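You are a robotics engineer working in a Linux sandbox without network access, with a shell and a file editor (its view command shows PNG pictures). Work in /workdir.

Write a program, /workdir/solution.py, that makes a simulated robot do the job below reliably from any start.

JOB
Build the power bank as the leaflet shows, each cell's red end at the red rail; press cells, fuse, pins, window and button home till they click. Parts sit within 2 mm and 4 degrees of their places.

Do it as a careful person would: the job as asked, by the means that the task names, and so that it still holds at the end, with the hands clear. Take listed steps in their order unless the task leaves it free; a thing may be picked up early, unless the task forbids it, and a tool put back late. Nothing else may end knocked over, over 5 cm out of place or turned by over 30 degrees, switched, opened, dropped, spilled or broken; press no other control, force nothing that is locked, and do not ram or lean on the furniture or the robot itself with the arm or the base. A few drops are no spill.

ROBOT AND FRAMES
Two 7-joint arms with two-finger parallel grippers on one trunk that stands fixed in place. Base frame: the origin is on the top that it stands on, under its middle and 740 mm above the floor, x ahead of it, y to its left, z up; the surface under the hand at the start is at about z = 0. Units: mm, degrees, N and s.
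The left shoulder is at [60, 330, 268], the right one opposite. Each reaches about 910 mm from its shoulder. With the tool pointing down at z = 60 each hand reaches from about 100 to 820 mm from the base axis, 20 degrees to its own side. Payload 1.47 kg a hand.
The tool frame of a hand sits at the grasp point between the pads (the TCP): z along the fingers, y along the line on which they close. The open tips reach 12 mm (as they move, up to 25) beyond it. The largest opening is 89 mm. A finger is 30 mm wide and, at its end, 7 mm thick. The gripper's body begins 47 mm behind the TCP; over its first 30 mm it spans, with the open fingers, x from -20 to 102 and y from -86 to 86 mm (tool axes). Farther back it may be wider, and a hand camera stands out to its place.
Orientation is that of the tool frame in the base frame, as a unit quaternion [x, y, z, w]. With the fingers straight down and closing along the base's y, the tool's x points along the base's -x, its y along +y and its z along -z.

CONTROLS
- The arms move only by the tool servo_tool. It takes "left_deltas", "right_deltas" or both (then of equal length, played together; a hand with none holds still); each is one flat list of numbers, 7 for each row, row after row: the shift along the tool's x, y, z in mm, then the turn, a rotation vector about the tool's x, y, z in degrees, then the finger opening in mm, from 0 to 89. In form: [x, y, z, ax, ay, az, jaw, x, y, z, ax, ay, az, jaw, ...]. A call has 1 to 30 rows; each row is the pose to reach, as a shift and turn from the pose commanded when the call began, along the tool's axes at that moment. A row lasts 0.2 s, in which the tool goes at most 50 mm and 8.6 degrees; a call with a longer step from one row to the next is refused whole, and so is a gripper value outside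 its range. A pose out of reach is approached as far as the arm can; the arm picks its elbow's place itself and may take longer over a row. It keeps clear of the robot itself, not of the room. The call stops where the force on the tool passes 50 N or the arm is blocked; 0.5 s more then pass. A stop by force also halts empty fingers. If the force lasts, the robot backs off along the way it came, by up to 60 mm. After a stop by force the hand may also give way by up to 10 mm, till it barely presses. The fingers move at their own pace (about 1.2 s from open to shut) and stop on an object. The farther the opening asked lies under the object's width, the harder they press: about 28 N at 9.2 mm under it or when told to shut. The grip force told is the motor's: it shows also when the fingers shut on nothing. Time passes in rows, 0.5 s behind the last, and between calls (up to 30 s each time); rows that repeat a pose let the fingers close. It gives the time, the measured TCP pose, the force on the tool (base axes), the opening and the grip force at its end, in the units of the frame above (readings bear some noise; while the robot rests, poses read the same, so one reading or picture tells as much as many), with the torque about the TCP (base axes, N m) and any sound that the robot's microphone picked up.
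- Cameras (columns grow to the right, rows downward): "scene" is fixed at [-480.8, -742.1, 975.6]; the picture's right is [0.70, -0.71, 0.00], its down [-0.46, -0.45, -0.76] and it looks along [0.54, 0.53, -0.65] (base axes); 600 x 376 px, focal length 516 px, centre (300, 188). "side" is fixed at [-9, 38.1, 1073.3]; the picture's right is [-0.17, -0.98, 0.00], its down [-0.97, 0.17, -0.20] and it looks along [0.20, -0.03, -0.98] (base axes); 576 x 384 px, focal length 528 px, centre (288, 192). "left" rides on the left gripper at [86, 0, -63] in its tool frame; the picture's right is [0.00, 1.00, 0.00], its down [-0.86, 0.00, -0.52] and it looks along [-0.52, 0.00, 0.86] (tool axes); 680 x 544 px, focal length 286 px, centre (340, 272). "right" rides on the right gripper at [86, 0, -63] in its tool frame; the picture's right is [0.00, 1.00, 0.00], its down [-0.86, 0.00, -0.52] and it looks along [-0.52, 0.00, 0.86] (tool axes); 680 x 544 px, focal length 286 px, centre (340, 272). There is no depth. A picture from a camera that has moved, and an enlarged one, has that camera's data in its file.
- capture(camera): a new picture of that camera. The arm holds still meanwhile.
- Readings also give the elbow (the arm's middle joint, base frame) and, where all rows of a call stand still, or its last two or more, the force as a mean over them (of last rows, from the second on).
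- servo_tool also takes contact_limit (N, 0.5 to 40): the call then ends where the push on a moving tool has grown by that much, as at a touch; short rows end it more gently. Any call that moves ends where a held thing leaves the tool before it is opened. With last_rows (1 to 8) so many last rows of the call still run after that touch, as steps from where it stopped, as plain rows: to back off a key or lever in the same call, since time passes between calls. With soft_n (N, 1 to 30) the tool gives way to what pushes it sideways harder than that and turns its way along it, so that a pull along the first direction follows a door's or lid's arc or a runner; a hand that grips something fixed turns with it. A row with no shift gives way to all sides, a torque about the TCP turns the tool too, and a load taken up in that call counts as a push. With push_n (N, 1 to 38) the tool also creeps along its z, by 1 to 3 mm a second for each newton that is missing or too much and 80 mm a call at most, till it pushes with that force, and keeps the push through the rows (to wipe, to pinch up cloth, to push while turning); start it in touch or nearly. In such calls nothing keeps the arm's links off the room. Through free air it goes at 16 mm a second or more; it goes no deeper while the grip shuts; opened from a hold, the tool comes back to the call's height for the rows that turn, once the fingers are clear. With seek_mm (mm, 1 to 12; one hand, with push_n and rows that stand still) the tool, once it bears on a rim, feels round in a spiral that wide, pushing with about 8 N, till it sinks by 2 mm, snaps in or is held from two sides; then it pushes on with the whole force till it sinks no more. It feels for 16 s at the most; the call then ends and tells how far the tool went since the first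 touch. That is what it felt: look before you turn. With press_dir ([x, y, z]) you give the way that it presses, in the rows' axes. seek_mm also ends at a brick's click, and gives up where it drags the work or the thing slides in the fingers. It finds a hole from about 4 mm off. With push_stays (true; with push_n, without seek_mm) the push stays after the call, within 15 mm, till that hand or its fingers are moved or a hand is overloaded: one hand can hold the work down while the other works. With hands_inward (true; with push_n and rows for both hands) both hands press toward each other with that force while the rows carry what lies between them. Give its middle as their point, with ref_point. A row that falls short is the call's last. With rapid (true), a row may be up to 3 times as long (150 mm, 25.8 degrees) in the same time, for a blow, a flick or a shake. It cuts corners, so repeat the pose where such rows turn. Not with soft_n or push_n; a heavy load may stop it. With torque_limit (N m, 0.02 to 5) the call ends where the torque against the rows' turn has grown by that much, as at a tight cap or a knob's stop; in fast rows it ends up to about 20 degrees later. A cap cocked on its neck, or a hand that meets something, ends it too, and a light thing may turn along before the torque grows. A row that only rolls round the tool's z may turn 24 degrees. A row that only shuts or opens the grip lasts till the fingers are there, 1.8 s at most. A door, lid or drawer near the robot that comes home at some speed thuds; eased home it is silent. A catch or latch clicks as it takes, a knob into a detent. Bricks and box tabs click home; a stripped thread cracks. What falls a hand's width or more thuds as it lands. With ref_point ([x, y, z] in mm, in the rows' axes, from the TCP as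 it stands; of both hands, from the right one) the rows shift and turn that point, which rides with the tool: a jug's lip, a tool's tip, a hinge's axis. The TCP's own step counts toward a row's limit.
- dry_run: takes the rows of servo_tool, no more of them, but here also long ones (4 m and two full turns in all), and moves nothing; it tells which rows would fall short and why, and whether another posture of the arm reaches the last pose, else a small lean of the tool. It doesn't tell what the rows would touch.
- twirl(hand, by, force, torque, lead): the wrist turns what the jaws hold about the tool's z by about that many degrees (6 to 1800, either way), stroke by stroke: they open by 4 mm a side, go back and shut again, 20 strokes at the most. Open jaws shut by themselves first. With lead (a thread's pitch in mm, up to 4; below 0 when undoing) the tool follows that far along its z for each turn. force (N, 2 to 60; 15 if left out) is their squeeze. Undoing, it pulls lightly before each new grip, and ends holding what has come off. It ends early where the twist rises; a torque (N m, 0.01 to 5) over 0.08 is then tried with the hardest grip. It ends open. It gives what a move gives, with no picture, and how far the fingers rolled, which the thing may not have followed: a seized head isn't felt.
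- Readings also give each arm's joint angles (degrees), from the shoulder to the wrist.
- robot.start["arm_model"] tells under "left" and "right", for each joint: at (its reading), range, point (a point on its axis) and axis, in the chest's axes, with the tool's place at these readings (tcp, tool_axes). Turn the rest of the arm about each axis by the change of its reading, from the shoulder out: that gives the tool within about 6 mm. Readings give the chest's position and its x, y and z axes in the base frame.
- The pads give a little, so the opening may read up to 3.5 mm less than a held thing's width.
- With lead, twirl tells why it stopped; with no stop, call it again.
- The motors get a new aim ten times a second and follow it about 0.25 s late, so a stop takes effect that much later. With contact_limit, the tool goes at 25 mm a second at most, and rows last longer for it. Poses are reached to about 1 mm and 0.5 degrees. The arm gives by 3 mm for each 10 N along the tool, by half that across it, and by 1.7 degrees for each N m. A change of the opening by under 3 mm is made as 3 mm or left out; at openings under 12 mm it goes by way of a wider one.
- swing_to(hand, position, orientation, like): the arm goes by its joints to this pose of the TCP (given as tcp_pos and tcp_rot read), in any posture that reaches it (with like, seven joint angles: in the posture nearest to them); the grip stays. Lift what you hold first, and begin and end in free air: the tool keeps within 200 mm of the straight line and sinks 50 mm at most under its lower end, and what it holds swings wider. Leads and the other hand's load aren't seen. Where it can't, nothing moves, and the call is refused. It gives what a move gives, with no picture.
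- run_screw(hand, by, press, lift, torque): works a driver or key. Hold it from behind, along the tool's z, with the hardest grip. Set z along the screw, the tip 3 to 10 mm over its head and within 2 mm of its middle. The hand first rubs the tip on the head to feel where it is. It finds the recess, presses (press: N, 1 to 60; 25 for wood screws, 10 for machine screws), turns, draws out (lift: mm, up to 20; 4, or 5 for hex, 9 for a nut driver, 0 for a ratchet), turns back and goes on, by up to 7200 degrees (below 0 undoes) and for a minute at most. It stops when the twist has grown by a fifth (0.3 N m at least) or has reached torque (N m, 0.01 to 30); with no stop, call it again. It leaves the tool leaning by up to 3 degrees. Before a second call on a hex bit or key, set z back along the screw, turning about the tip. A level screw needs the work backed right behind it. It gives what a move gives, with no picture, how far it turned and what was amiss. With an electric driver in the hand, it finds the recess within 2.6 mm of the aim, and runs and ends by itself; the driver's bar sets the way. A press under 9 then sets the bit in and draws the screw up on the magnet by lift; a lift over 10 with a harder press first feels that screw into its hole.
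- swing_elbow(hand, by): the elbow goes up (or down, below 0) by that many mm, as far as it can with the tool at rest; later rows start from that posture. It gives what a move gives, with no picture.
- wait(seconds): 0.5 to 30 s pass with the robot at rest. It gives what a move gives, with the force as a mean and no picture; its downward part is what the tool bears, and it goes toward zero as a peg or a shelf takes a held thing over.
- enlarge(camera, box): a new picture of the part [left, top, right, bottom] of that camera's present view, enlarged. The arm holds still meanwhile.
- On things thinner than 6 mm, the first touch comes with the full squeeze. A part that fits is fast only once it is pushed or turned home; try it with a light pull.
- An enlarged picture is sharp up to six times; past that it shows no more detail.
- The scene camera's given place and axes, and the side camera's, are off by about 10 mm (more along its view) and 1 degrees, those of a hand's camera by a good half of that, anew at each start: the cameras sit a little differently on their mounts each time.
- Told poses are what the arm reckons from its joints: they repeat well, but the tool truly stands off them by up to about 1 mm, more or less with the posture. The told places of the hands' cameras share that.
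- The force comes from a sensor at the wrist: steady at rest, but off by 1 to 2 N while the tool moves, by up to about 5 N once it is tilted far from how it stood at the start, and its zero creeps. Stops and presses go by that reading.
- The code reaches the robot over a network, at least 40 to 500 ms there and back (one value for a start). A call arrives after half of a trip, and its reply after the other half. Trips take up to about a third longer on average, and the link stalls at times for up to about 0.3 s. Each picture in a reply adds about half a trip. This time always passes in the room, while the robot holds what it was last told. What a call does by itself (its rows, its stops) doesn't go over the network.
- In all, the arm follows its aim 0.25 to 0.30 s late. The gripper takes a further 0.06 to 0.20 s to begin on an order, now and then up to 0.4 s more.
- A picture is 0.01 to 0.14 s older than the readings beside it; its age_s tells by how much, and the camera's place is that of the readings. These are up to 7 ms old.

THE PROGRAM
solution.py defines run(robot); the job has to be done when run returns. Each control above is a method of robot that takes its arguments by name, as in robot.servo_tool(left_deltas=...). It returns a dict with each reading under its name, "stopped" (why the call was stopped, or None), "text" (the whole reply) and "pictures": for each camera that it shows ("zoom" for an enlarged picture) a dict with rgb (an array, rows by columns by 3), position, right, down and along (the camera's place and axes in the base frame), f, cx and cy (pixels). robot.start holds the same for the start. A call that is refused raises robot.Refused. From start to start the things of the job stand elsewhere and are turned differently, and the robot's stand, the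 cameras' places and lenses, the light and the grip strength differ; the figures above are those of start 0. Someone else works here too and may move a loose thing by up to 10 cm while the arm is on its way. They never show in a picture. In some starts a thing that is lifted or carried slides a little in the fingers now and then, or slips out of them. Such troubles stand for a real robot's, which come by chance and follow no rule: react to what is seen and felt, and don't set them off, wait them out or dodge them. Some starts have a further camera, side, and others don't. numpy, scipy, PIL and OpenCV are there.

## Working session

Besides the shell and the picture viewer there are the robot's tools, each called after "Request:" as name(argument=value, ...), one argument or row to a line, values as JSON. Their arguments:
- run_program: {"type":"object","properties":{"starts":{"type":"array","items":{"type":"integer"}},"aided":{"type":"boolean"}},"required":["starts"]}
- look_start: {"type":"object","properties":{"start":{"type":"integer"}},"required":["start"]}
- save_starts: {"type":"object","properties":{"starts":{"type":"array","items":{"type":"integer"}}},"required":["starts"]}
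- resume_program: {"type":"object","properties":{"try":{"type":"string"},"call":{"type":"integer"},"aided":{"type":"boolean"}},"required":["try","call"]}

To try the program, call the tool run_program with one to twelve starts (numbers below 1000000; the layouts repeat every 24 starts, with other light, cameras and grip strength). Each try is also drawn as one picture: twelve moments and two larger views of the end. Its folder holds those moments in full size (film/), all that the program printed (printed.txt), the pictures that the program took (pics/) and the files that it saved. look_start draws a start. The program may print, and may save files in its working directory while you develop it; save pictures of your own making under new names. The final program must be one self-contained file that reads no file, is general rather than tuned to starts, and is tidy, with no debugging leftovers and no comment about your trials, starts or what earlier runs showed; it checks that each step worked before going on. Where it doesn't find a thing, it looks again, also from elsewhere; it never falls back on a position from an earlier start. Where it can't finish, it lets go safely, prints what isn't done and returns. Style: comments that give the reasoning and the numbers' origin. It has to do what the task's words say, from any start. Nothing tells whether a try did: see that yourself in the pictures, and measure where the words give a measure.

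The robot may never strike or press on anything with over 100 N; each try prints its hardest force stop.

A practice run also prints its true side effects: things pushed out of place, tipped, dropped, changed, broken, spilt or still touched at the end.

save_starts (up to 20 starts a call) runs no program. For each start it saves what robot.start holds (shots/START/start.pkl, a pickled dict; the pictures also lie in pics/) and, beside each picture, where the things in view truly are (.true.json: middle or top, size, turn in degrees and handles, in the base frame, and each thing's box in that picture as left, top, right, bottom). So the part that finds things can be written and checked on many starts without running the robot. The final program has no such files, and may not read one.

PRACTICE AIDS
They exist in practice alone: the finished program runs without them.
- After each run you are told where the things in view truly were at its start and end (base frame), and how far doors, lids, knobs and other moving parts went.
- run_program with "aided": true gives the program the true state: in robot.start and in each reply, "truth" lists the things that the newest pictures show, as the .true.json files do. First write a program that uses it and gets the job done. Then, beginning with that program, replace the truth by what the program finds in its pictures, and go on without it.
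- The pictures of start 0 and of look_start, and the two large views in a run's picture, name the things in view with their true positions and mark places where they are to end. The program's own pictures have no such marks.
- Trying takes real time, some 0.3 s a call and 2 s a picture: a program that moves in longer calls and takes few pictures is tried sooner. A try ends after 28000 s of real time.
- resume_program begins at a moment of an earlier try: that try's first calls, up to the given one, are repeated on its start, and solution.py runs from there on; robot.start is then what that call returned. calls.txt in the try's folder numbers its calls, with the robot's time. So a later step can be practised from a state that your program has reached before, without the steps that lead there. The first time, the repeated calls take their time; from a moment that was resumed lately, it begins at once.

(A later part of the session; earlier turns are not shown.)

```bash
cd /workdir; ls; ls dev; wc -l dev/*.py; cat dev/job.py
```

```text
dev
dev_bak1
dev_bak2
pics
runs
shots
solution.py
start0
truth.py
arm.py
ba.py
ba2.py
base.py
build.py
case1.pkl
col.py
drift.py
drive.py
dry.py
dv.py
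ed.py
eye.py
fake.py
find.py
fing1.pkl
found
geo.py
grip.py
hs.py
job.py
joint1.pkl
kin.py
lay.py
lg.sh
lid.pkl
m2.py
m3.py
m4.py
m5.py
m6.py
m7.py
m8.py
m9.py
m_case.py
m_fing.py
m_joint.py
m_parts.py
meas.py
mk.py
mkx.py
mo.py
mont.py
ov.py
park.py
r1.py
r2.pkl
r3.pkl
scene.py
shapes.py
sm.py
t1.py
t2.py
tf.py
tg.py
top.py
util.py
vf.py
vis.py
wm.py
x1.py
x2.py
x3.py
x4.py
x5.py
   437 dev/arm.py
    45 dev/ba.py
    24 dev/ba2.py
    37 dev/base.py
     7 dev/build.py
    31 dev/col.py
    21 dev/drift.py
    37 dev/drive.py
    53 dev/dry.py
    51 dev/dv.py
     8 dev/ed.py
   110 dev/eye.py
    27 dev/fake.py
   265 dev/find.py
    11 dev/geo.py
   221 dev/grip.py
    14 dev/hs.py
   694 dev/job.py
   173 dev/kin.py
    18 dev/lay.py
    22 dev/m2.py
    11 dev/m3.py
    24 dev/m4.py
     6 dev/m5.py
    37 dev/m6.py
    15 dev/m7.py
    20 dev/m8.py
    25 dev/m9.py
    24 dev/m_case.py
    42 dev/m_fing.py
    19 dev/m_joint.py
    36 dev/m_parts.py
    56 dev/meas.py
    12 dev/mk.py
     6 dev/mkx.py
     8 dev/mo.py
    12 dev/mont.py
    38 dev/ov.py
    15 dev/park.py
    13 dev/r1.py
    28 dev/scene.py
    96 dev/shapes.py
    22 dev/sm.py
    14 dev/t1.py
    17 dev/t2.py
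    23 dev/tf.py
    18 dev/tg.py
    15 dev/top.py
    25 dev/util.py
    13 dev/vf.py
   372 dev/vis.py
    24 dev/wm.py
    39 dev/x1.py
    33 dev/x2.py
    25 dev/x3.py
    37 dev/x4.py
    13 dev/x5.py
  3539 total
#IMPORTS
from grip import *
#END

ORDER = ['board', 'torch', 'fuse'] + 6 * ['cell'] + 2 * ['pad'] + ['lid'] + 4 * ['pin'] + ['window', 'button']      # the leaflet's
HAND_OVER, PUT_DOWN = 15.0, 50.0                                    # what these detours cost, beside the grasps' costs
PEEK = 14.0                                                         # so much wider the fingers stand till the camera has seen the part
NUDGES = [(0, 0), (0, 0), (0.7, 0), (-0.7, 0), (0, 0.7), (0, -0.7), (1.2, 0), (-1.2, 0)]     # mm beside a home, for one try after another
# The sides that a part may turn up when it is put down, if not just its top; from the slanted ones it keels over.
RESTS = {'pin': [(1, 0, 0), (-1, 0, 0), (1.2, 0, 1), (-1.2, 0, 1)], 'button': [(1, 0, 0), (-1, 0, 0), (1.2, 0, 1), (-1.2, 0, 1)],
         'cell': [(1, 0, 0), (-1, 0, 0)], 'fuse': [(0, 1, 0), (0, -1, 0), (0, 1.2, 1), (0, -1.2, 1)]}

# A grasp on a lying part, the tool's pose for it, and its pose at the part's home if it goes straight there.
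Plan = namedtuple('Plan', 'cost hand width local tool end')


class Slid(Failed):
    """The part has moved in the fingers, so that the plan for it is void."""


def holds(hand, width):
    """Whether the fingers stand as they do on a grip of that width; the pads may give a little."""
    return width - 2.5 < hand.gap < width + 1.2


def cramped(T):
    """By how many mm the homes of a case at T are nearer to the mast's bar or an arm's foot than an upright hand allows."""
    spots = apply(inv(T), [(55, 0, 0), (60, 330, 0), (60, -330, 0)])[:, :2]
    return ((112, 125, 125) - np.linalg.norm(np.maximum(np.abs(spots) - CORNERS[-1], 0), axis=1)).max()


class Job(Bench):
    """Builds the power bank."""

    def __init__(self, robot):
        super().__init__(robot)
        self.seats = {}                                             # the parts that are in, and their poses in the case
        self.tried_case = np.eye(4)                                 # where the case was at the last attempt to move it
        self.width = 0.0                                            # of the grip on the part that is held
        self.homeward = {}                                          # for each hand, its ways to set in the part that is next
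        self.lay = UP                                               # the side that this part had up when it was taken
        self.put_downs = 0                                          # how often it has been put down

    # ---- planning

    def obstacles(self, part):
        """All that the fingers must keep clear of."""
        return self.known(part) + ARM_FEET + WALL + [(LEAFLET, self.leaflet)]

    def walls(self, part):
        """What stands in the way of a part that lies down: the obstacles without the trays' floors."""
        return [(solids[solids in (PARTS_TRAY, LID_TRAY):], T) for solids, T in self.obstacles(part)]

    def efforts(self, hand, runs, **how):
        """How hard it is for the hand to go through each of these runs of poses; inf where it can't."""
        best = np.full(len(runs), np.inf)
        for first in range(0, len(runs), 40):
            cost, run, _ = hand.postures(runs[first:first + 40], tries=12, **{'other': np.array(PARKED[hand.other.name]), **how})
            np.minimum.at(best, first + run, 0.1 * cost)
        return best

    def in_reach(self, hand, ways):
        """The ways that this hand can go, with its effort added to their costs."""
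        found = []
        for width in {w.grasps.width for w in ways}:
            these = sorted((w for w in ways if w.grasps.width == width), key=lambda w: w.costs.min())[:120]
            tools, picking = [w.tools[w.costs.argmin()] for w in these], these[0].home is None
            runs = [run_to(T) if picking else [shift(z=50) @ T, T] for T in tools]
            efforts = self.efforts(hand, runs, jaw=opening(width))
            found += [w._replace(costs=w.costs + effort) for w, effort in zip(these, efforts) if np.isfinite(effort)]
        return found

    def endings(self, part, choice, hands):
        """For each of these hands, the ways to set the part into the case by these grasps. Any corner will do for a
        pin; cells and pads go in one beside the other."""
        taken = [seat for other, seat in self.seats.items() if other.name == part.name]
        homes = [home for home in FITTINGS[part.name].homes if all(distance(home, seat) > 1 for seat in taken)]
        ways = placings(part, choice, self.case.T, homes[:4 if part.name == 'pin' else 1], self.known(part) + ARM_FEET)
        return {hand: self.in_reach(hand, ways) for hand in hands}

    def takings(self, part, giver, grasps):
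        """The grasps by which the other hand can take the part over from these and set it in, with each pair's cost."""
        return [(end.grasps, HAND_OVER + end.costs + end.grasps.costs + sharing(grasps, end.grasps))
                for end in self.homeward[giver.other] if gives(part, grasps) and upright(end.grasps)]

    def plans(self, part, detour):
        """The plans for taking up the part where it lies, the best first. detour: the cost of putting it down again."""
        useful = [grasps for grasps in all_grasps(part) if np.isfinite(detour) or gives(part, grasps)
                  or any(end.grasps is grasps for ends in self.homeward.values() for end in ends)]
        picks, plans = pickings(part, useful, self.obstacles(part)), []
        for hand in self.rig.arms:
            for pick in self.in_reach(hand, picks):
                onward = [(detour, None)] + [(end.costs, end) for end in self.homeward[hand] if end.grasps is pick.grasps]
                onward += [(costs.min(axis=1), None) for _, costs in self.takings(part, hand, pick.grasps)]
                costs, end = min(((pick.costs + costs, end) for costs, end in onward), key=lambda option: option[0].min())
                k = costs.argmin()
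                if np.isfinite(costs[k]):
                    luck = self.random.uniform(0, 8 * part.misses)  # after a miss another grasp should get its turn
                    plans.append(Plan(costs[k] + luck, hand, pick.grasps.width, pick.grasps.local[k], pick.tools[k], end and end.tools[k]))
        return sorted(plans, key=lambda plan: plan.cost)

    def awkward(self, part, T):
        """What the easiest grasp on the part would cost if it lay at T."""
        before = part.hand, part.local
        part.put(T)
        ways = pickings(part, all_grasps(part), self.obstacles(part))
        part.hand, part.local = before
        return min([w.costs.min() for w in ways] + [2 * PUT_DOWN])

    def outlook(self, part, T):
        """What it would cost to bring the part home if it lay at T."""
        before = part.hand, part.local
        part.put(T)
        plans = self.plans(part, np.inf)
        part.hand, part.local = before
        return plans[0].cost if plans else 3 * PUT_DOWN

    def set_out(self, part, plans):
        """Bring a hand over the part by the best plan that there is a way for. A posture from which the part can be
        carried home in a straight line comes first: that is low and gentle, and a swing is neither."""
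        options = []
        for plan in plans[:10]:
            run = run_to(plan.tool)
            options.append((plan.cost + 4, plan, run))
            if plan.end is not None:
                run = run + [between(run[0], shift(z=50) @ plan.end, share) for share in np.linspace(0, 1, 8)]
                if np.isfinite(self.efforts(plan.hand, [run], jaw=opening(plan.width))[0]):
                    options.append((plan.cost, plan, run))
        options.sort(key=lambda option: option[0])
        print('plan', [(round(float(c), 1), p.hand.name, round(float(p.width), 1), len(r)) for c, p, r in options[:5]], 'picks', len(plans), {h.name: len(e) for h, e in self.homeward.items()})  #DEV
        for _, plan, run in options[:8]:
            with contextlib.suppress(NoWay):
                plan.hand.other.park()
                plan.hand.rise()
                plan.hand.set_jaw(opening(plan.width))
                plan.hand.travel(run)
                return plan
        raise NoWay(f'no hand can get at the {part.name}')

    # ---- taking and letting go

    def note(self, what, hand):  #DEV
        brief(self.rig.reply, hand.name, f'{what} #{self.rig.calls}')  #DEV

    def close_on(self, part, hand, width, local):
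        """Shut the hand on the part, which it then holds about as planned: the pads centre it and square it up."""
        truly = inv(hand.T) @ part.T
        hand.set_jaw(max(width - 3, 0) if part.name == 'pad' else 0)
        self.note('closed', hand)  #DEV
        if not holds(hand, width):
            hand.set_jaw(opening(width))
            raise Failed(f'the {hand.name} hand missed the {part.name}')
        off = apply(truly, part.middle * (0, 0, 1)) - apply(local, part.middle * (0, 0, 1))
        part.hand, part.local, self.width = hand, shift(off[0], 0, off[2]) @ local, width
        hand.load = spheres_round(part)

    def let_go(self, part):
        hand = part.hand
        part.put(part.T)
        hand.load = []
        hand.set_jaw(opening(self.width))
        self.note('let go', hand)  #DEV
        hand.rise()

    def approach(self, hand, T, short=1.5, step=8.0):
        """Go to T, ready to stop at a touch; whether it got to within so many mm."""
        hand.line(T, step=step, contact_limit=5)
        self.note(f'approach {(inv(T) @ hand.T)[:3, 3]}', hand)  #DEV
        return distance(hand.T, T) < short

    def hover(self, part, hand):
        """Place the part once more from the posture in which the hand will meet it: the arm's errors differ with that."""
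        pic, known = hand.picture(around(apply(part.T, part.points), 8)), self.known(part)
        prior = stiffness((0.8, 0.8, 0.4), np.array((0.5, 0.5, 1.5)) / (1 + part.radius / 50))
        merit, T = part.judge(part.T, [pic], prior, known, (2.5, 1.5, 0.8, 0.5))
        print('hover', part.name, round(merit, 2), offset_of(T, part.T) * (1, 1, 1, 57, 57, 57), 'lean', np.degrees(np.arccos(min(1, -hand.T[2, 2]))).round(), pic.name[:4])  #DEV
        if merit < SURE:
            raise Failed(f'the {part.name} is not under the hand')
        part.put(T)

    def take(self, part, plans):
        """Close a hand on a lying part by one of these plans."""
        TAG[0] = 'pick_' + part.name  #DEV
        _, hand, width, local, tool, end = self.set_out(part, plans)
        print('grasp', hand.name, width, local[:3, 3], local[:3, 2])  #DEV
        part.put(tool @ local)                                      # a round part is turned about its axis to suit the grasp
        hand.open_wide([opening(width) + PEEK])
        self.hover(part, hand)
        # A grasp that isn't the last may be as deep as the fingers get, which counts for much on a thin part.
        (high, tool), deeper = run_to(part.T @ inv(local)), 1.2 if end is None else 0
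        hand.line(high @ shift(z=3), jaw=opening(width))
        if not (self.approach(hand, tool @ shift(z=-9)) and self.approach(hand, tool @ shift(z=deeper), 1.5 + deeper, step=3)):
            hand.line(high)
            raise Failed(f'the fingers met something at the {part.name}')
        self.close_on(part, hand, width, local)

    def pick(self, part, plans):
        self.take(part, plans)
        self.lay, hand = part.T[2, :3], part.hand
        hand.lift(15, step=6)
        hand.rise()

    def draggings(self, part):
        """The ways to move a part along the table with the shut fingers, from behind or resting on it, as
        (cost, hand, whether they rest on it, tool poses), best first."""
        things, walls, skin = self.obstacles(part), self.walls(part), apply(part.T, part.skin)
        options, on_top = [], pressings(part)
        for angle in range(0, 360, 30):
            ahead = turn(EZ, angle)[:, 0]
            steps = np.arange(0, 61, 4)[:, None] * ahead
            room = gaps(skin + steps[:, None] + 0.7 * EZ, walls, 40).min(axis=0)
            free = np.logical_and.accumulate(room > np.clip(room[0], -3, 0.5) - 0.5)
            k = min(np.nonzero(free)[0][3::3], key=lambda k: self.awkward(part, shift(*steps[k]) @ part.T) - room[k] + 0.1 * k, default=None)
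            if k is None:
                continue
            found = []
            for rests, (tools, costs) in ((True, on_top), (False, pushings(part, ahead))):
                move = steps[k] + 3 * ahead * (not rests)
                costs = costs + 10 * (1 + tools[:, 2, 2])
                for share in np.linspace(0, 1, k // 2 + 2):
                    ok = np.isfinite(costs)
                    if ok.any():
                        costs[ok] += crowding(shift(*share * move - rests * EZ) @ tools[ok], 0, things) / (k // 2 + 2)
                best = [i for i in np.argsort(costs)[:30] if np.isfinite(costs[i])]
                runs = [[*run_to(tools[i]), shift(*move) @ tools[i]] for i in best]
                found += [(costs[i] + effort, hand, rests, run) for hand in self.rig.arms
                          for i, run, effort in zip(best, runs, self.efforts(hand, runs, jaw=0)) if np.isfinite(effort)]
            if found:
                T = shift(*steps[k]) @ part.T
                gain = 0.5 * self.outlook(part, T) + self.awkward(part, T) - room[k] + self.random.uniform(0, 10 * part.tries)
                options += [(cost + gain, *rest) for cost, *rest in sorted(found, key=lambda option: option[0])[:3]]
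< truncated lines 365-534 >
...@ spin(EZ, angle) for step in lattice(100, 10) for angle in (0, -12, 12, -24, 24)]
        costs = [max(cramped(T) + 20, 0) + 0.1 * distance(T, case.T) + 0.3 * angle_between(T, case.T) for T in goals]
        options = []
        for k in np.argsort(costs)[:250]:
            room = gaps(np.array([apply(between(case.T, goals[k], share), rim) for share in np.linspace(0, 1, 7)]), things, 20).min(axis=0)
            if room.min() > min(room[0], 2) - 0.5 and cramped(goals[k]) < cramped(case.T) - 5:
                options.append((costs[k] + 20 - room[-1], k))
        picks = pickings(case, all_grasps(case), things)
        for _, k in sorted(options)[:6]:
            plans = []
            for hand in self.rig.arms:
                for pick in self.in_reach(hand, picks):
                    ends = goals[k] @ np.linalg.inv(pick.grasps.local)
                    sums = pick.costs + crowding(ends, pick.grasps.width, things)
                    i = sums.argmin()
                    cost = sums[i] + self.efforts(hand, [[pick.tools[i], ends[i]]], jaw=89)[0]
                    plans += [Plan(cost, hand, pick.grasps.width, pick.grasps.local[i], pick.tools[i], ends[i])] * bool(np.isfinite(cost))
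            if plans:
                print('move case', round(cramped(case.T)), round(cramped(goals[k])), (goals[k] - case.T)[:3, 3], round(angle_between(goals[k], case.T)))  #DEV
                self.take(case, sorted(plans, key=lambda plan: plan.cost))
                hand, end = case.hand, goals[k] @ inv(case.local)
                try:
                    hand.servo([shift(z=1.5) @ T for T in hand.steps(hand.aim, end, 5)], contact_limit=15)
                    self.approach(hand, shift(z=-1.5) @ hand.aim)
                finally:
                    self.let_go(case)
                return self.inspect(case)

    def sight_case(self, pic, near=False):
        """Set the case's pose right by this picture. It is light, and every push shifts it by some mm. A near picture
        shows too little of it to tell more than a fine shift."""
        case, known = self.case, self.known(self.case)
        if near:
            merit, T = case.judge(case.T, [pic], stiffness((0.6, 0.6, 0.3), 0.05), known)
        else:
            poses = [case.T @ spin(EZ, a) for a in (0, -2, 2)]
            starts = case.T, match(case.solids, poses, [pic], lattice(9, 1.5), 1.5, known)[0][1]
            merit, T = max((case.judge(T, [pic], stiffness((3, 3, 0.8), (0.15, 0.15, 2)), known) for T in starts), key=lambda f: f[0])
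        print('case', 'near' * near, round(merit, 2), (offset_of(T, case.T) * (1, 1, 1, 57, 57, 57))[[0, 1, 2, 5]], pic.name[:4])  #DEV
        if merit < (0.3 if near else SURE):
            raise Failed('the case is not where it was')
        case.put(T)

    def bear_down(self, hand, goal, force):
        """Lower the hand to the goal, or till a part clicks or pushes back with that force, and ease off there.
        The arm gives sideways under a load, so each step takes back how far it has slid and yields to the drag."""
        clicks, idle = self.rig.clicks, hand.read('force')
        self.approach(hand, goal, step=2.5)
        for _ in range(24 if force else 0):
            push, missing = hand.read('force') - idle, (goal - hand.T)[:3, 3]
            print('   push', -missing, push)  #DEV
            if self.rig.clicks > clicks or push[2] > force or missing[2] > -0.7:
                break
            dx, dy, _ = 0.7 * missing + 0.1 * push
            hand.servo([shift(dx, dy, -1.5) @ hand.aim], bearing=True)
        deepest = hand.T
        for _ in range(5):
            push = hand.read('force') - idle
            if push[2] < 3:
                break
            hand.servo([shift(*push * (0.15, 0.15, 0.4)) @ hand.aim], bearing=True)        # the arm's own give
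            print('   ease', (hand.T - deepest)[:3, 3], (hand.aim - hand.T)[:3, 3], hand.read('force') - idle)  #DEV
        hand.aim = hand.T
        return deepest

    def install(self, part, seat, drop):
        """Carry the part over its home, look at both in one picture, and set it in."""
        hand, fitting = part.hand, FITTINGS[part.name]
        TAG[0] = 'set_' + part.name  #DEV

        def tool(height):
            return self.case.T @ shift(z=height) @ seat @ inv(part.local)

        hand.other.park()
        high = self.above(hand, tool(0))
        aside = self.case.T[:3, 1] * 95 * np.sign(self.case.T[:3, 1] @ (1, hand.chain.side, 0)) * (part.name == 'lid')    # it would hide the case
        hand.travel_any([[shift(*side * aside) @ high, high, tool(drop)] for side in ((1, -1, 0.5, -0.5) if aside.any() else (0,))])
        pic = hand.picture(around(np.vstack([apply(t.T, t.points) for t in (self.case, part)]), 8))
        self.check_hold(part, pic)
        self.sight_case(pic)
        hand.line(self.above(hand, tool(0)))
        clicks = self.rig.clicks
        for nudge in NUDGES:
            if not self.approach(hand, tool(fitting.entry + 6)):
                raise Failed(f'the {part.name} met something over the case')
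            pic = hand.picture(around(apply(part.T, part.points), 22))
            self.check_hold(part, pic)
            if part.name != 'lid':
                self.sight_case(pic, near=True)
            aside = shift(*self.case.T[:3, :2] @ nudge)
            hand.line(aside @ tool(fitting.entry + 2.5))
            deepest = self.bear_down(hand, aside @ tool(drop if drop else -1), fitting.force)
            over = (inv(self.case.T) @ deepest @ part.local - seat)[:3, 3]
            print('set', part.name, 'nudge', nudge, 'drop', round(drop, 1), 'over', over)  #DEV
            if self.rig.clicks > clicks or over[2] < max(drop + 1.2, fitting.sunk):
                break
            hand.line(shift(z=fitting.entry + 5 - over[2]) @ hand.aim)
        else:
            raise Failed(f'the {part.name} does not go in')
        self.let_go(part)
        self.finish(part, seat, hand, self.rig.clicks > clicks)

    def press(self, part, seat, hand):
        """Press the part with the shut finger tips, which stand side by side along the case. Returns the hand that did."""
        x, y, z = seat[:3, 3]
        outward = 2 * np.sign(x) * (part.name == 'pin')             # the lid's side is higher than the pin
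        top = (x + outward, y, z + FITTINGS[part.name].top + tip_reach(0))
        runs = [run_to(self.case.T @ pose(down(yaw), top)) for yaw in (90, -90)]
        efforts = np.array([self.efforts(h, runs, jaw=0) for h in (hand, hand.other)]) + [[0], [20]]
        hand, (high, tool) = (hand, hand.other)[efforts.argmin() // 2], runs[efforts.argmin() % 2]
        hand.other.park()
        hand.set_jaw(0)
        hand.travel([high, tool])
        hand.line(shift(z=FITTINGS[part.name].entry + 5) @ tool)
        self.bear_down(hand, shift(z=-2.5) @ tool, 32)
        hand.line(shift(z=8) @ hand.aim, step=8)
        hand.rise()
        return hand

    def at_home(self, part, seat, pics, height=0.0):
        """How well the pictures show the part at its seat, or up to that high over it."""
        known = self.known(part)
        starts = [self.case.T @ shift(z=z) @ seat for z in np.arange(0, height + 1, 2)]
        merit, T = max((part.judge(T, pics, stiffness(0.5, 1.5), known, (1.5, 1, 0.6, 0.5)) for T in starts), key=lambda f: f[0])
        print('home', part.name, round(merit, 2), offset_of(inv(self.case.T) @ T, seat) * (1, 1, 1, 57, 57, 57), pics[-1].name[:4])  #DEV
        return merit

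    def review(self, part, seat, hand, height=0.0):
        """Look whether a part that was let go is at its seat: from where the hand is and, if in doubt, from two sides."""
        TAG[0] = 'ver_' + part.name  #DEV
        part.put(self.case.T @ seat)
        hand.open_wide()
        pic = hand.picture(around(apply(self.case.T, self.case.points), 8))
        if part.name != 'lid':                                      # it hides the case
            self.sight_case(pic)
        if self.at_home(part, seat, [pic], height) < GOOD and self.at_home(part, seat, self.close_ups(part.place, part.radius + 20), height) < GOOD - 0.1:
            raise Failed(f'the {part.name} is not at its place')

    def finish(self, part, seat, hand, clicked):
        """See that the part sits right, and press it till it clicks if it is of that kind."""
        fitting = FITTINGS[part.name]
        for _ in range(3):
            if clicked or not fitting.top:
                break
            self.review(part, seat, hand, fitting.sunk)
            clicks = self.rig.clicks
            hand = self.press(part, seat, hand)
            clicked = self.rig.clicks > clicks
        if fitting.top and not clicked:
            raise Failed(f'the {part.name} does not click')
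        self.review(part, seat, hand)
        self.seat(part, seat)

    def seat(self, part, seat):
        """Count the part as a piece of the case or, with no seat, as a loose thing again."""
        if seat is None:
            part.put(self.case.T @ self.seats.pop(part))
            self.things.append(part)
        else:
            self.seats[part] = seat
            self.things.remove(part)
        self.case.solids = CASE + [s.placed(T, 1.0 if p.name == 'lid' else 0.3) for p, T in self.seats.items() for s in p.solids]

    def audit(self):
        """Before the lid hides them: see that the parts that only lie in the case are still at their places."""
        TAG[0] = 'audit'  #DEV
        pics = self.close_ups(self.case.place, 90)
        self.sight_case(pics[-1])
        for part, seat in list(self.seats.items()):
            if not FITTINGS[part.name].top:
                self.seat(part, None)
                if self.at_home(part, seat, pics) < GOOD and self.at_home(part, seat, self.close_ups(part.place, part.radius + 20)) < GOOD - 0.1:
                    raise Failed(f'the {part.name} has left its place')
                self.seat(part, seat)

    # ---- the whole job

    def proceed(self, part):
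        """With the part in a hand: set it in, or else hand it over, or else put it down to take it anew."""
        hand, held = part.hand, Grasps(self.width, part.local[None], np.zeros(1))
        ends = sorted(self.endings(part, [held], [hand])[hand], key=lambda end: end.costs[0])[:3]
        takings = sorted(self.takings(part, hand, held), key=lambda taking: taking[1].min())[:2]
        options = [(end.costs[0], self.install, (end.home, end.drops[0])) for end in ends]
        options += [(costs.min(), self.hand_over, (grasps.width, grasps.local[costs.argmin()])) for grasps, costs in takings]
        options.append((PUT_DOWN * (1 + self.put_downs), self.put_down, ()))
        for cost, step, arguments in sorted(options, key=lambda option: option[0]):
            if np.isfinite(cost) and part.hand is hand:
                print('proceed', step.__name__, round(cost, 1))  #DEV
                with contextlib.suppress(NoWay):
                    return step(part, *arguments)
        raise Failed(f'there is no way on with the {part.name}')

    def missing(self):
        """The names of the parts that aren't in yet, in their order."""
        names = list(ORDER)
        for part in self.seats:
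            names.remove(part.name)
        return names

    def fetch(self, part):
        """Take the part up or else drag it into the open; whether it is held."""
        self.homeward = self.endings(part, all_grasps(part), self.rig.arms)
        if not any(self.homeward.values()):
            raise NoWay(f'no hand can bring the {part.name} home')
        plans = self.plans(part, PUT_DOWN * (1 + self.put_downs))
        stuck = not plans or part.misses % 4 == 3                   # grasps that have failed three times won't do better now
        if stuck and (options := self.draggings(part)):
            part.misses += bool(plans)
            self.drag(part, options)
            return False
        part.misses += 1
        self.pick(part, plans)
        part.misses = 0
        return True

    def advance(self):
        """Do the next thing that brings a part nearer to its home."""
        part = next((thing for thing in self.things if thing.hand), None)
        if self.case.local is None:
            raise Failed('the case is not to be seen')
        if part is None:
            name = self.missing()[0]
            if cramped(self.case.T) > 0 and distance(self.case.T, self.tried_case) > 20:
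                self.tried_case = self.case.T
                self.move_case()
            if name == 'lid':
                self.audit()
            seen = [thing for thing in self.things if thing.name == name and thing.local is not None]
            if not seen:
                raise Failed(f'no {name} is to be seen')
            part = min(seen, key=lambda thing: thing.tries)
            part.tries += 1
            self.inspect(part)
            if not self.fetch(part):
                return
            part.tries = -1                                         # once it is in the open, it keeps its turn
        self.proceed(part)

    def recover(self, failures):
        """Lift the hands clear and find out anew where everything is."""
        for thing in self.things:
            if thing.hand and not holds(thing.hand, self.width):
                thing.hand.load = []
                thing.put(None)
        for hand in self.rig.arms:
            hand.rise()
        self.survey(min(20 * failures, 50), self.missing()[0])

    def fit_next(self):
        """Bring one more part to its home, whatever it takes."""
        self.put_downs, failures, amiss, count = 0, 0, False, len(self.seats)
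        for _ in range(30):
            try:
                if amiss:
                    self.recover(failures - 1)
                amiss = False
                self.advance()
            except Slid as failure:
                print('SLID', failure)  #DEV
            except Failed as failure:
                print('FAILED', failure)  #DEV
                failures += 1
                if failures > 6:
                    raise
                amiss = True
            if len(self.seats) > count:
                return
        raise Failed('no headway')

    def build(self):
        self.calibrate()
        self.survey()
        while self.missing():
            self.fit_next()

    def leave(self):
        """Lay down what is still held, and take both hands away from the work."""
        for part in 3 * self.things:
            if part.hand and holds(part.hand, self.width):
                with contextlib.suppress(Failed):
                    self.put_down(part)
        for hand in self.rig.arms:
            with contextlib.suppress(Failed):
                hand.park()


def run(robot):
    job = Job(robot)
    try:
        job.build()
    except Failed as failure:
        print(f"Not finished, as {failure}. Not fitted: {', '.join(job.missing())}.")
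    finally:
        job.leave()
```

```bash
cd /workdir; sed -n 222,400p dev/job.py
```

```text
                    if ok.any():
                        costs[ok] += crowding(shift(*share * move - rests * EZ) @ tools[ok], 0, things) / (k // 2 + 2)
                best = [i for i in np.argsort(costs)[:30] if np.isfinite(costs[i])]
                runs = [[*run_to(tools[i]), shift(*move) @ tools[i]] for i in best]
                found += [(costs[i] + effort, hand, rests, run) for hand in self.rig.arms
                          for i, run, effort in zip(best, runs, self.efforts(hand, runs, jaw=0)) if np.isfinite(effort)]
            if found:
                T = shift(*steps[k]) @ part.T
                gain = 0.5 * self.outlook(part, T) + self.awkward(part, T) - room[k] + self.random.uniform(0, 10 * part.tries)
                options += [(cost + gain, *rest) for cost, *rest in sorted(found, key=lambda option: option[0])[:3]]
        return sorted(options, key=lambda option: option[0])

    def drag(self, part, options):
        """Move a part that no grasp gets at into the open."""
        TAG[0] = 'drag_' + part.name  #DEV
        for _, hand, rests, run in options[:8]:
            with contextlib.suppress(NoWay):
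                hand.other.park()
                hand.rise()
                hand.set_jaw(0)
                hand.travel(run)
                break
        else:
            raise NoWay(f'no hand can get at the {part.name}')
        (_, tool, end), before = run, part.place
        print('drag', part.name, hand.name, 'top' if rests else 'push', round(options[0][0]), before, (end - tool)[:3, 3], tool[:3, 2], tool[:3, 0])  #DEV
        hand.open_wide([35, 20])
        self.hover(part, hand)
        hand.set_jaw(0)
        tool, move = shift(*part.place - before) @ tool, (end - tool)[:3, 3]
        hand.line(run_to(tool)[0] @ shift(z=3))
        if rests:
            self.approach(hand, shift(z=4) @ tool)
            reached = self.bear_down(hand, shift(z=-3) @ tool, 0)[2, 3] < tool[2, 3] + 3
        else:
            reached = self.approach(hand, tool @ shift(z=-9)) and self.approach(hand, tool, 2.5, step=3)
        if not reached:
            raise Failed(f'the fingers met something at the {part.name}')
        hand.line(shift(*move - 1.2 * rests * EZ) @ hand.aim, step=4, contact_limit=12)    # 1.2 mm of give press with 4 N
        self.note('dragged', hand)  #DEV
        part.put(shift(*(hand.T - tool)[:2, 3]) @ part.T)
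        if not rests:
            hand.line(shift(*-4 * unit(move)) @ hand.aim)
        hand.lift(10, step=5)
        self.survey()

    def check_hold(self, part, pic):
        """Set right where the part is in the fingers. It may have slid along the pads or turned between them."""
        hand, tool = part.hand, part.hand.T
        if not holds(hand, self.width):
            raise Failed(f'the {part.name} has slipped out')

        def judged(T, mm, degrees):
            return part.judge(T, [pic], stiffness((mm, 0.1, mm), (0.4, degrees, 0.4), tool), (), (1.5, 1, 0.6, 0.5))

        told_truth(self, part, TAG[0])  #DEV
        merit, T = judged(part.T, 1.5 if part.name in ('pin', 'button') else 0.4, 1)       # a round head tells its distance well
        pivot = tool @ shift(z=tip_reach(self.width) - 5)
        poses = [pivot @ spin(EY, a) @ inv(pivot) @ part.T for a in np.linspace(-1, 1, 13) * min(30, 900 / part.radius)]
        slides = lattice(10, 1) @ tool[:3, [0, 2, 1]].T
        other, slid = max((judged(T, 1.5, 4) for _, T in match(part.solids, poses, [pic], slides, 0.8)[:4]), key=lambda f: f[0])
        print('hold', part.name, round(merit, 2), (offset_of(inv(tool) @ T, part.local) * (1, 1, 1, 57, 57, 57))[::2 if 0 else 1][[0, 2, 4]], 'or', round(other, 2), (offset_of(inv(tool) @ slid, part.local) * (1, 1, 1, 57, 57, 57))[[0, 2, 4]], 'gap', hand.gap, pic.name[:4])  #DEV
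        if other > merit + 0.3:
            part.put(slid, hand)
            hand.load = spheres_round(part)
            raise Slid(f'the {part.name} has slid in the fingers')
        part.put(T, hand)

    # ---- from hand to hand

    def meetings(self, part, taker):
        """Poses of the part in the air at which its holder and the other hand could both have it."""
        side, ahead = part.hand.chain.side, part.local[2, :3]                              # ahead: the giver's z on the part
        half = np.degrees(np.arccos(np.clip(-ahead[2], -1, 1))) / 2
        across, middle = unit(ahead + EZ), unit(ahead - EZ) if half < 80 else EX
        pair = np.column_stack([np.cross(across, middle), across, middle])
        pitches = (0, -20, 20) if half < 80 else range(0, 360, 45)
        return [pose(turn(EZ, yaw) @ turn(EY, pitch) @ np.diag([side, -side, -1]) @ pair.T, (x, y, z))
                for x, y, z in ((300, 0, 110), (330, 0, 190)) for yaw in (0, -25, 25) for pitch in pitches]

    def hand_over(self, part, width, local):
        giver, taker = part.hand, part.hand.other
        TAG[0] = 'give_' + part.name  #DEV
        taker.park()
        taker.set_jaw(opening(width) + PEEK)
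        poses = self.meetings(part, taker)
        efforts = self.efforts(giver, [[T @ inv(part.local)] for T in poses], floor=CLUTTER_TOP)
        efforts += self.efforts(taker, [[T @ inv(local) @ shift(z=-back) for back in (60, 0)] for T in poses], floor=CLUTTER_TOP, other=False)
        if np.isinf(efforts.min()):
            raise NoWay('the hands cannot meet')
        giver.travel([poses[efforts.argmin()] @ inv(part.local)])
        self.check_hold(part, giver.picture(around(apply(part.T, part.points), 12)))
        taker.travel([part.T @ inv(local) @ shift(z=-back) for back in (60, 25, 0)], near=True)
        # The giver's fingers are large and well known: they show the taker's camera how the two arms' reckonings differ.
        # That holds across its view; along it, their size in the picture tells less than the arms do.
        tips = [s.placed(inv(part.local)) for s in fingers(round(giver.gap, 1))]
        T, pics = part.T, []
        for back in (60, 22):
            taker.line(T @ inv(local) @ shift(z=-back))
            pics.append(taker.picture(around(apply(T, part.points), 22)))
            pics[-1].screens.pop()
            if len(pics) == 1:
                T = match(part.solids + tips, [T], pics, lattice(8, 1.6) @ pics[0].T[:3, :3].T, 1.5)[0][1]
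            view = frame(pics[-1].T[:3, 0], part.place - pics[-1].eye)
            T, share = fit(part.solids + tips, T, pics, stiffness((1.5, 1.5, 0.03), 0.5, view), middle=part.T)
            print('meet', round(share, 2), offset_of(T, part.T) * (1, 1, 1, 57, 57, 57))  #DEV
        seen, share = fit(part.solids, T, pics, stiffness((0.5, 0.5, 0.8), 1, view), (1.2, 0.8, 0.5), [(tips, T)])
        print('meet part', round(share, 2), offset_of(seen, T) * (1, 1, 1, 57, 57, 57))  #DEV
        if share < 0.25:
            taker.line(taker.aim @ shift(z=-50))
            raise Failed(f'the {part.name} is not seen in the other hand')
        taker.set_jaw(opening(width))
        before = part.local, self.width
        try:
            if not self.approach(taker, seen @ inv(local), 2, step=5):
                raise Failed('the hands met too early')
            part.put(seen)
            self.close_on(part, taker, width, local)
        except Failed:
            part.hand, (part.local, self.width) = giver, before
            taker.line(taker.aim @ shift(z=-60))
            raise
        giver.load = []
        giver.set_jaw(before[1] + 16)
        giver.line(giver.aim @ shift(z=-70))
        self.note('given', taker)  #DEV

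    def clearings(self, part):
        """The three spots, on the table or in a tray, that have the most room round them and are handy for both arms."""
        spots = lattice(400, 10) + (290, 0, 0)
        spots = spots[np.abs(spots[:, 0] - 290) < 95]
        spots[:, 2] = [self.level_at(spot) for spot in spots]
        merit = gaps(spots[:, None] + EZ, self.walls(part), part.radius + 35).min(axis=0) - 0.06 * np.linalg.norm(spots - (300, 0, 0), axis=1)
        found = []
        for _ in range(3):
            found.append(spots[merit.argmax()])
            merit[np.linalg.norm(spots - found[-1], axis=1) < 70] = -np.inf
        return found

    def put_down(self, part):
        """Lay a held part down so that it can be taken anew by a better grasp."""
        hand, things, walls = part.hand, self.obstacles(part), self.walls(part)
        TAG[0] = 'put_' + part.name  #DEV
        held, ways = Grasps(self.width, part.local[None], np.zeros(1)), []
        spots = self.clearings(part)
        for spot in spots:
            for up, yaw in [(up, yaw) for up in (*RESTS.get(part.name, [UP]), self.lay) for yaw in range(0, 360, 30)]:
                T = pose(turn(EZ, yaw) @ resting(up)) @ shift(*-part.middle)
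                T = shift(*spot - EZ * apply(T, part.points)[:, 2].min()) @ T
                room = gaps(apply(T, part.skin)[None] + EZ, walls, 10).min()
                if room > 2 and (found := settings(held, np.eye(4), T, 12, things, 55)):
                    ways.append(found._replace(costs=found.costs + 10 - room + angle_between(T, part.levelled(T, 0)) / 3))
        options = []
        for found in sorted(self.in_reach(hand, ways), key=lambda w: w.costs[0] + self.random.uniform(0, 6))[:30]:
            if len(options) < 8 or min(options)[0] > found.costs[0] + PUT_DOWN:
                rest = part.levelled(found.home, apply(found.home, part.points)[:, 2].min())
                options.append((found.costs[0] + self.outlook(part, rest), len(options), shift(z=found.drops[0] - 0.5) @ found.tools[0]))
        tools = [tool for *_, tool in sorted(options)[:4]]
        print('put down', part.name, len(ways), [(round(float(c)), t[:3, 3].round().tolist()) for c, _, t in sorted(options)[:3]])  #DEV
        plumb = [pose(down(yaw)) for yaw in range(0, 360, 90)]      # failing those, it falls the last few mm as it is held
        tools += [shift(*spot + EZ * (2 - hand.lowest(T))) @ T for spot in spots[:2] for T in plumb]
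        hand.other.park()
        tool = tools[hand.travel_any([[self.above(hand, tool), tool] for tool in tools])]
        self.check_hold(part, hand.picture(around(apply(part.T, part.points), 12)))
        self.approach(hand, tool)
        self.put_downs += 1
        self.let_go(part)

    # ---- into the case

    def above(self, hand, tool):
        """The pose straight over this one in which the hand and its load clear everything on the table."""
        return shift(z=CLUTTER_TOP + 12 - hand.lowest(tool)) @ tool

    def move_case(self):
        """Slide the case the least way to where a hand can come straight down on all its homes."""
        case, things = self.case, self.obstacles(self.case)
        self.inspect(case)
        rim = np.vstack([np.linspace(*ends, 50) for ends in box((-104, 104), (-41, 41), (3, 9)).ends])
```

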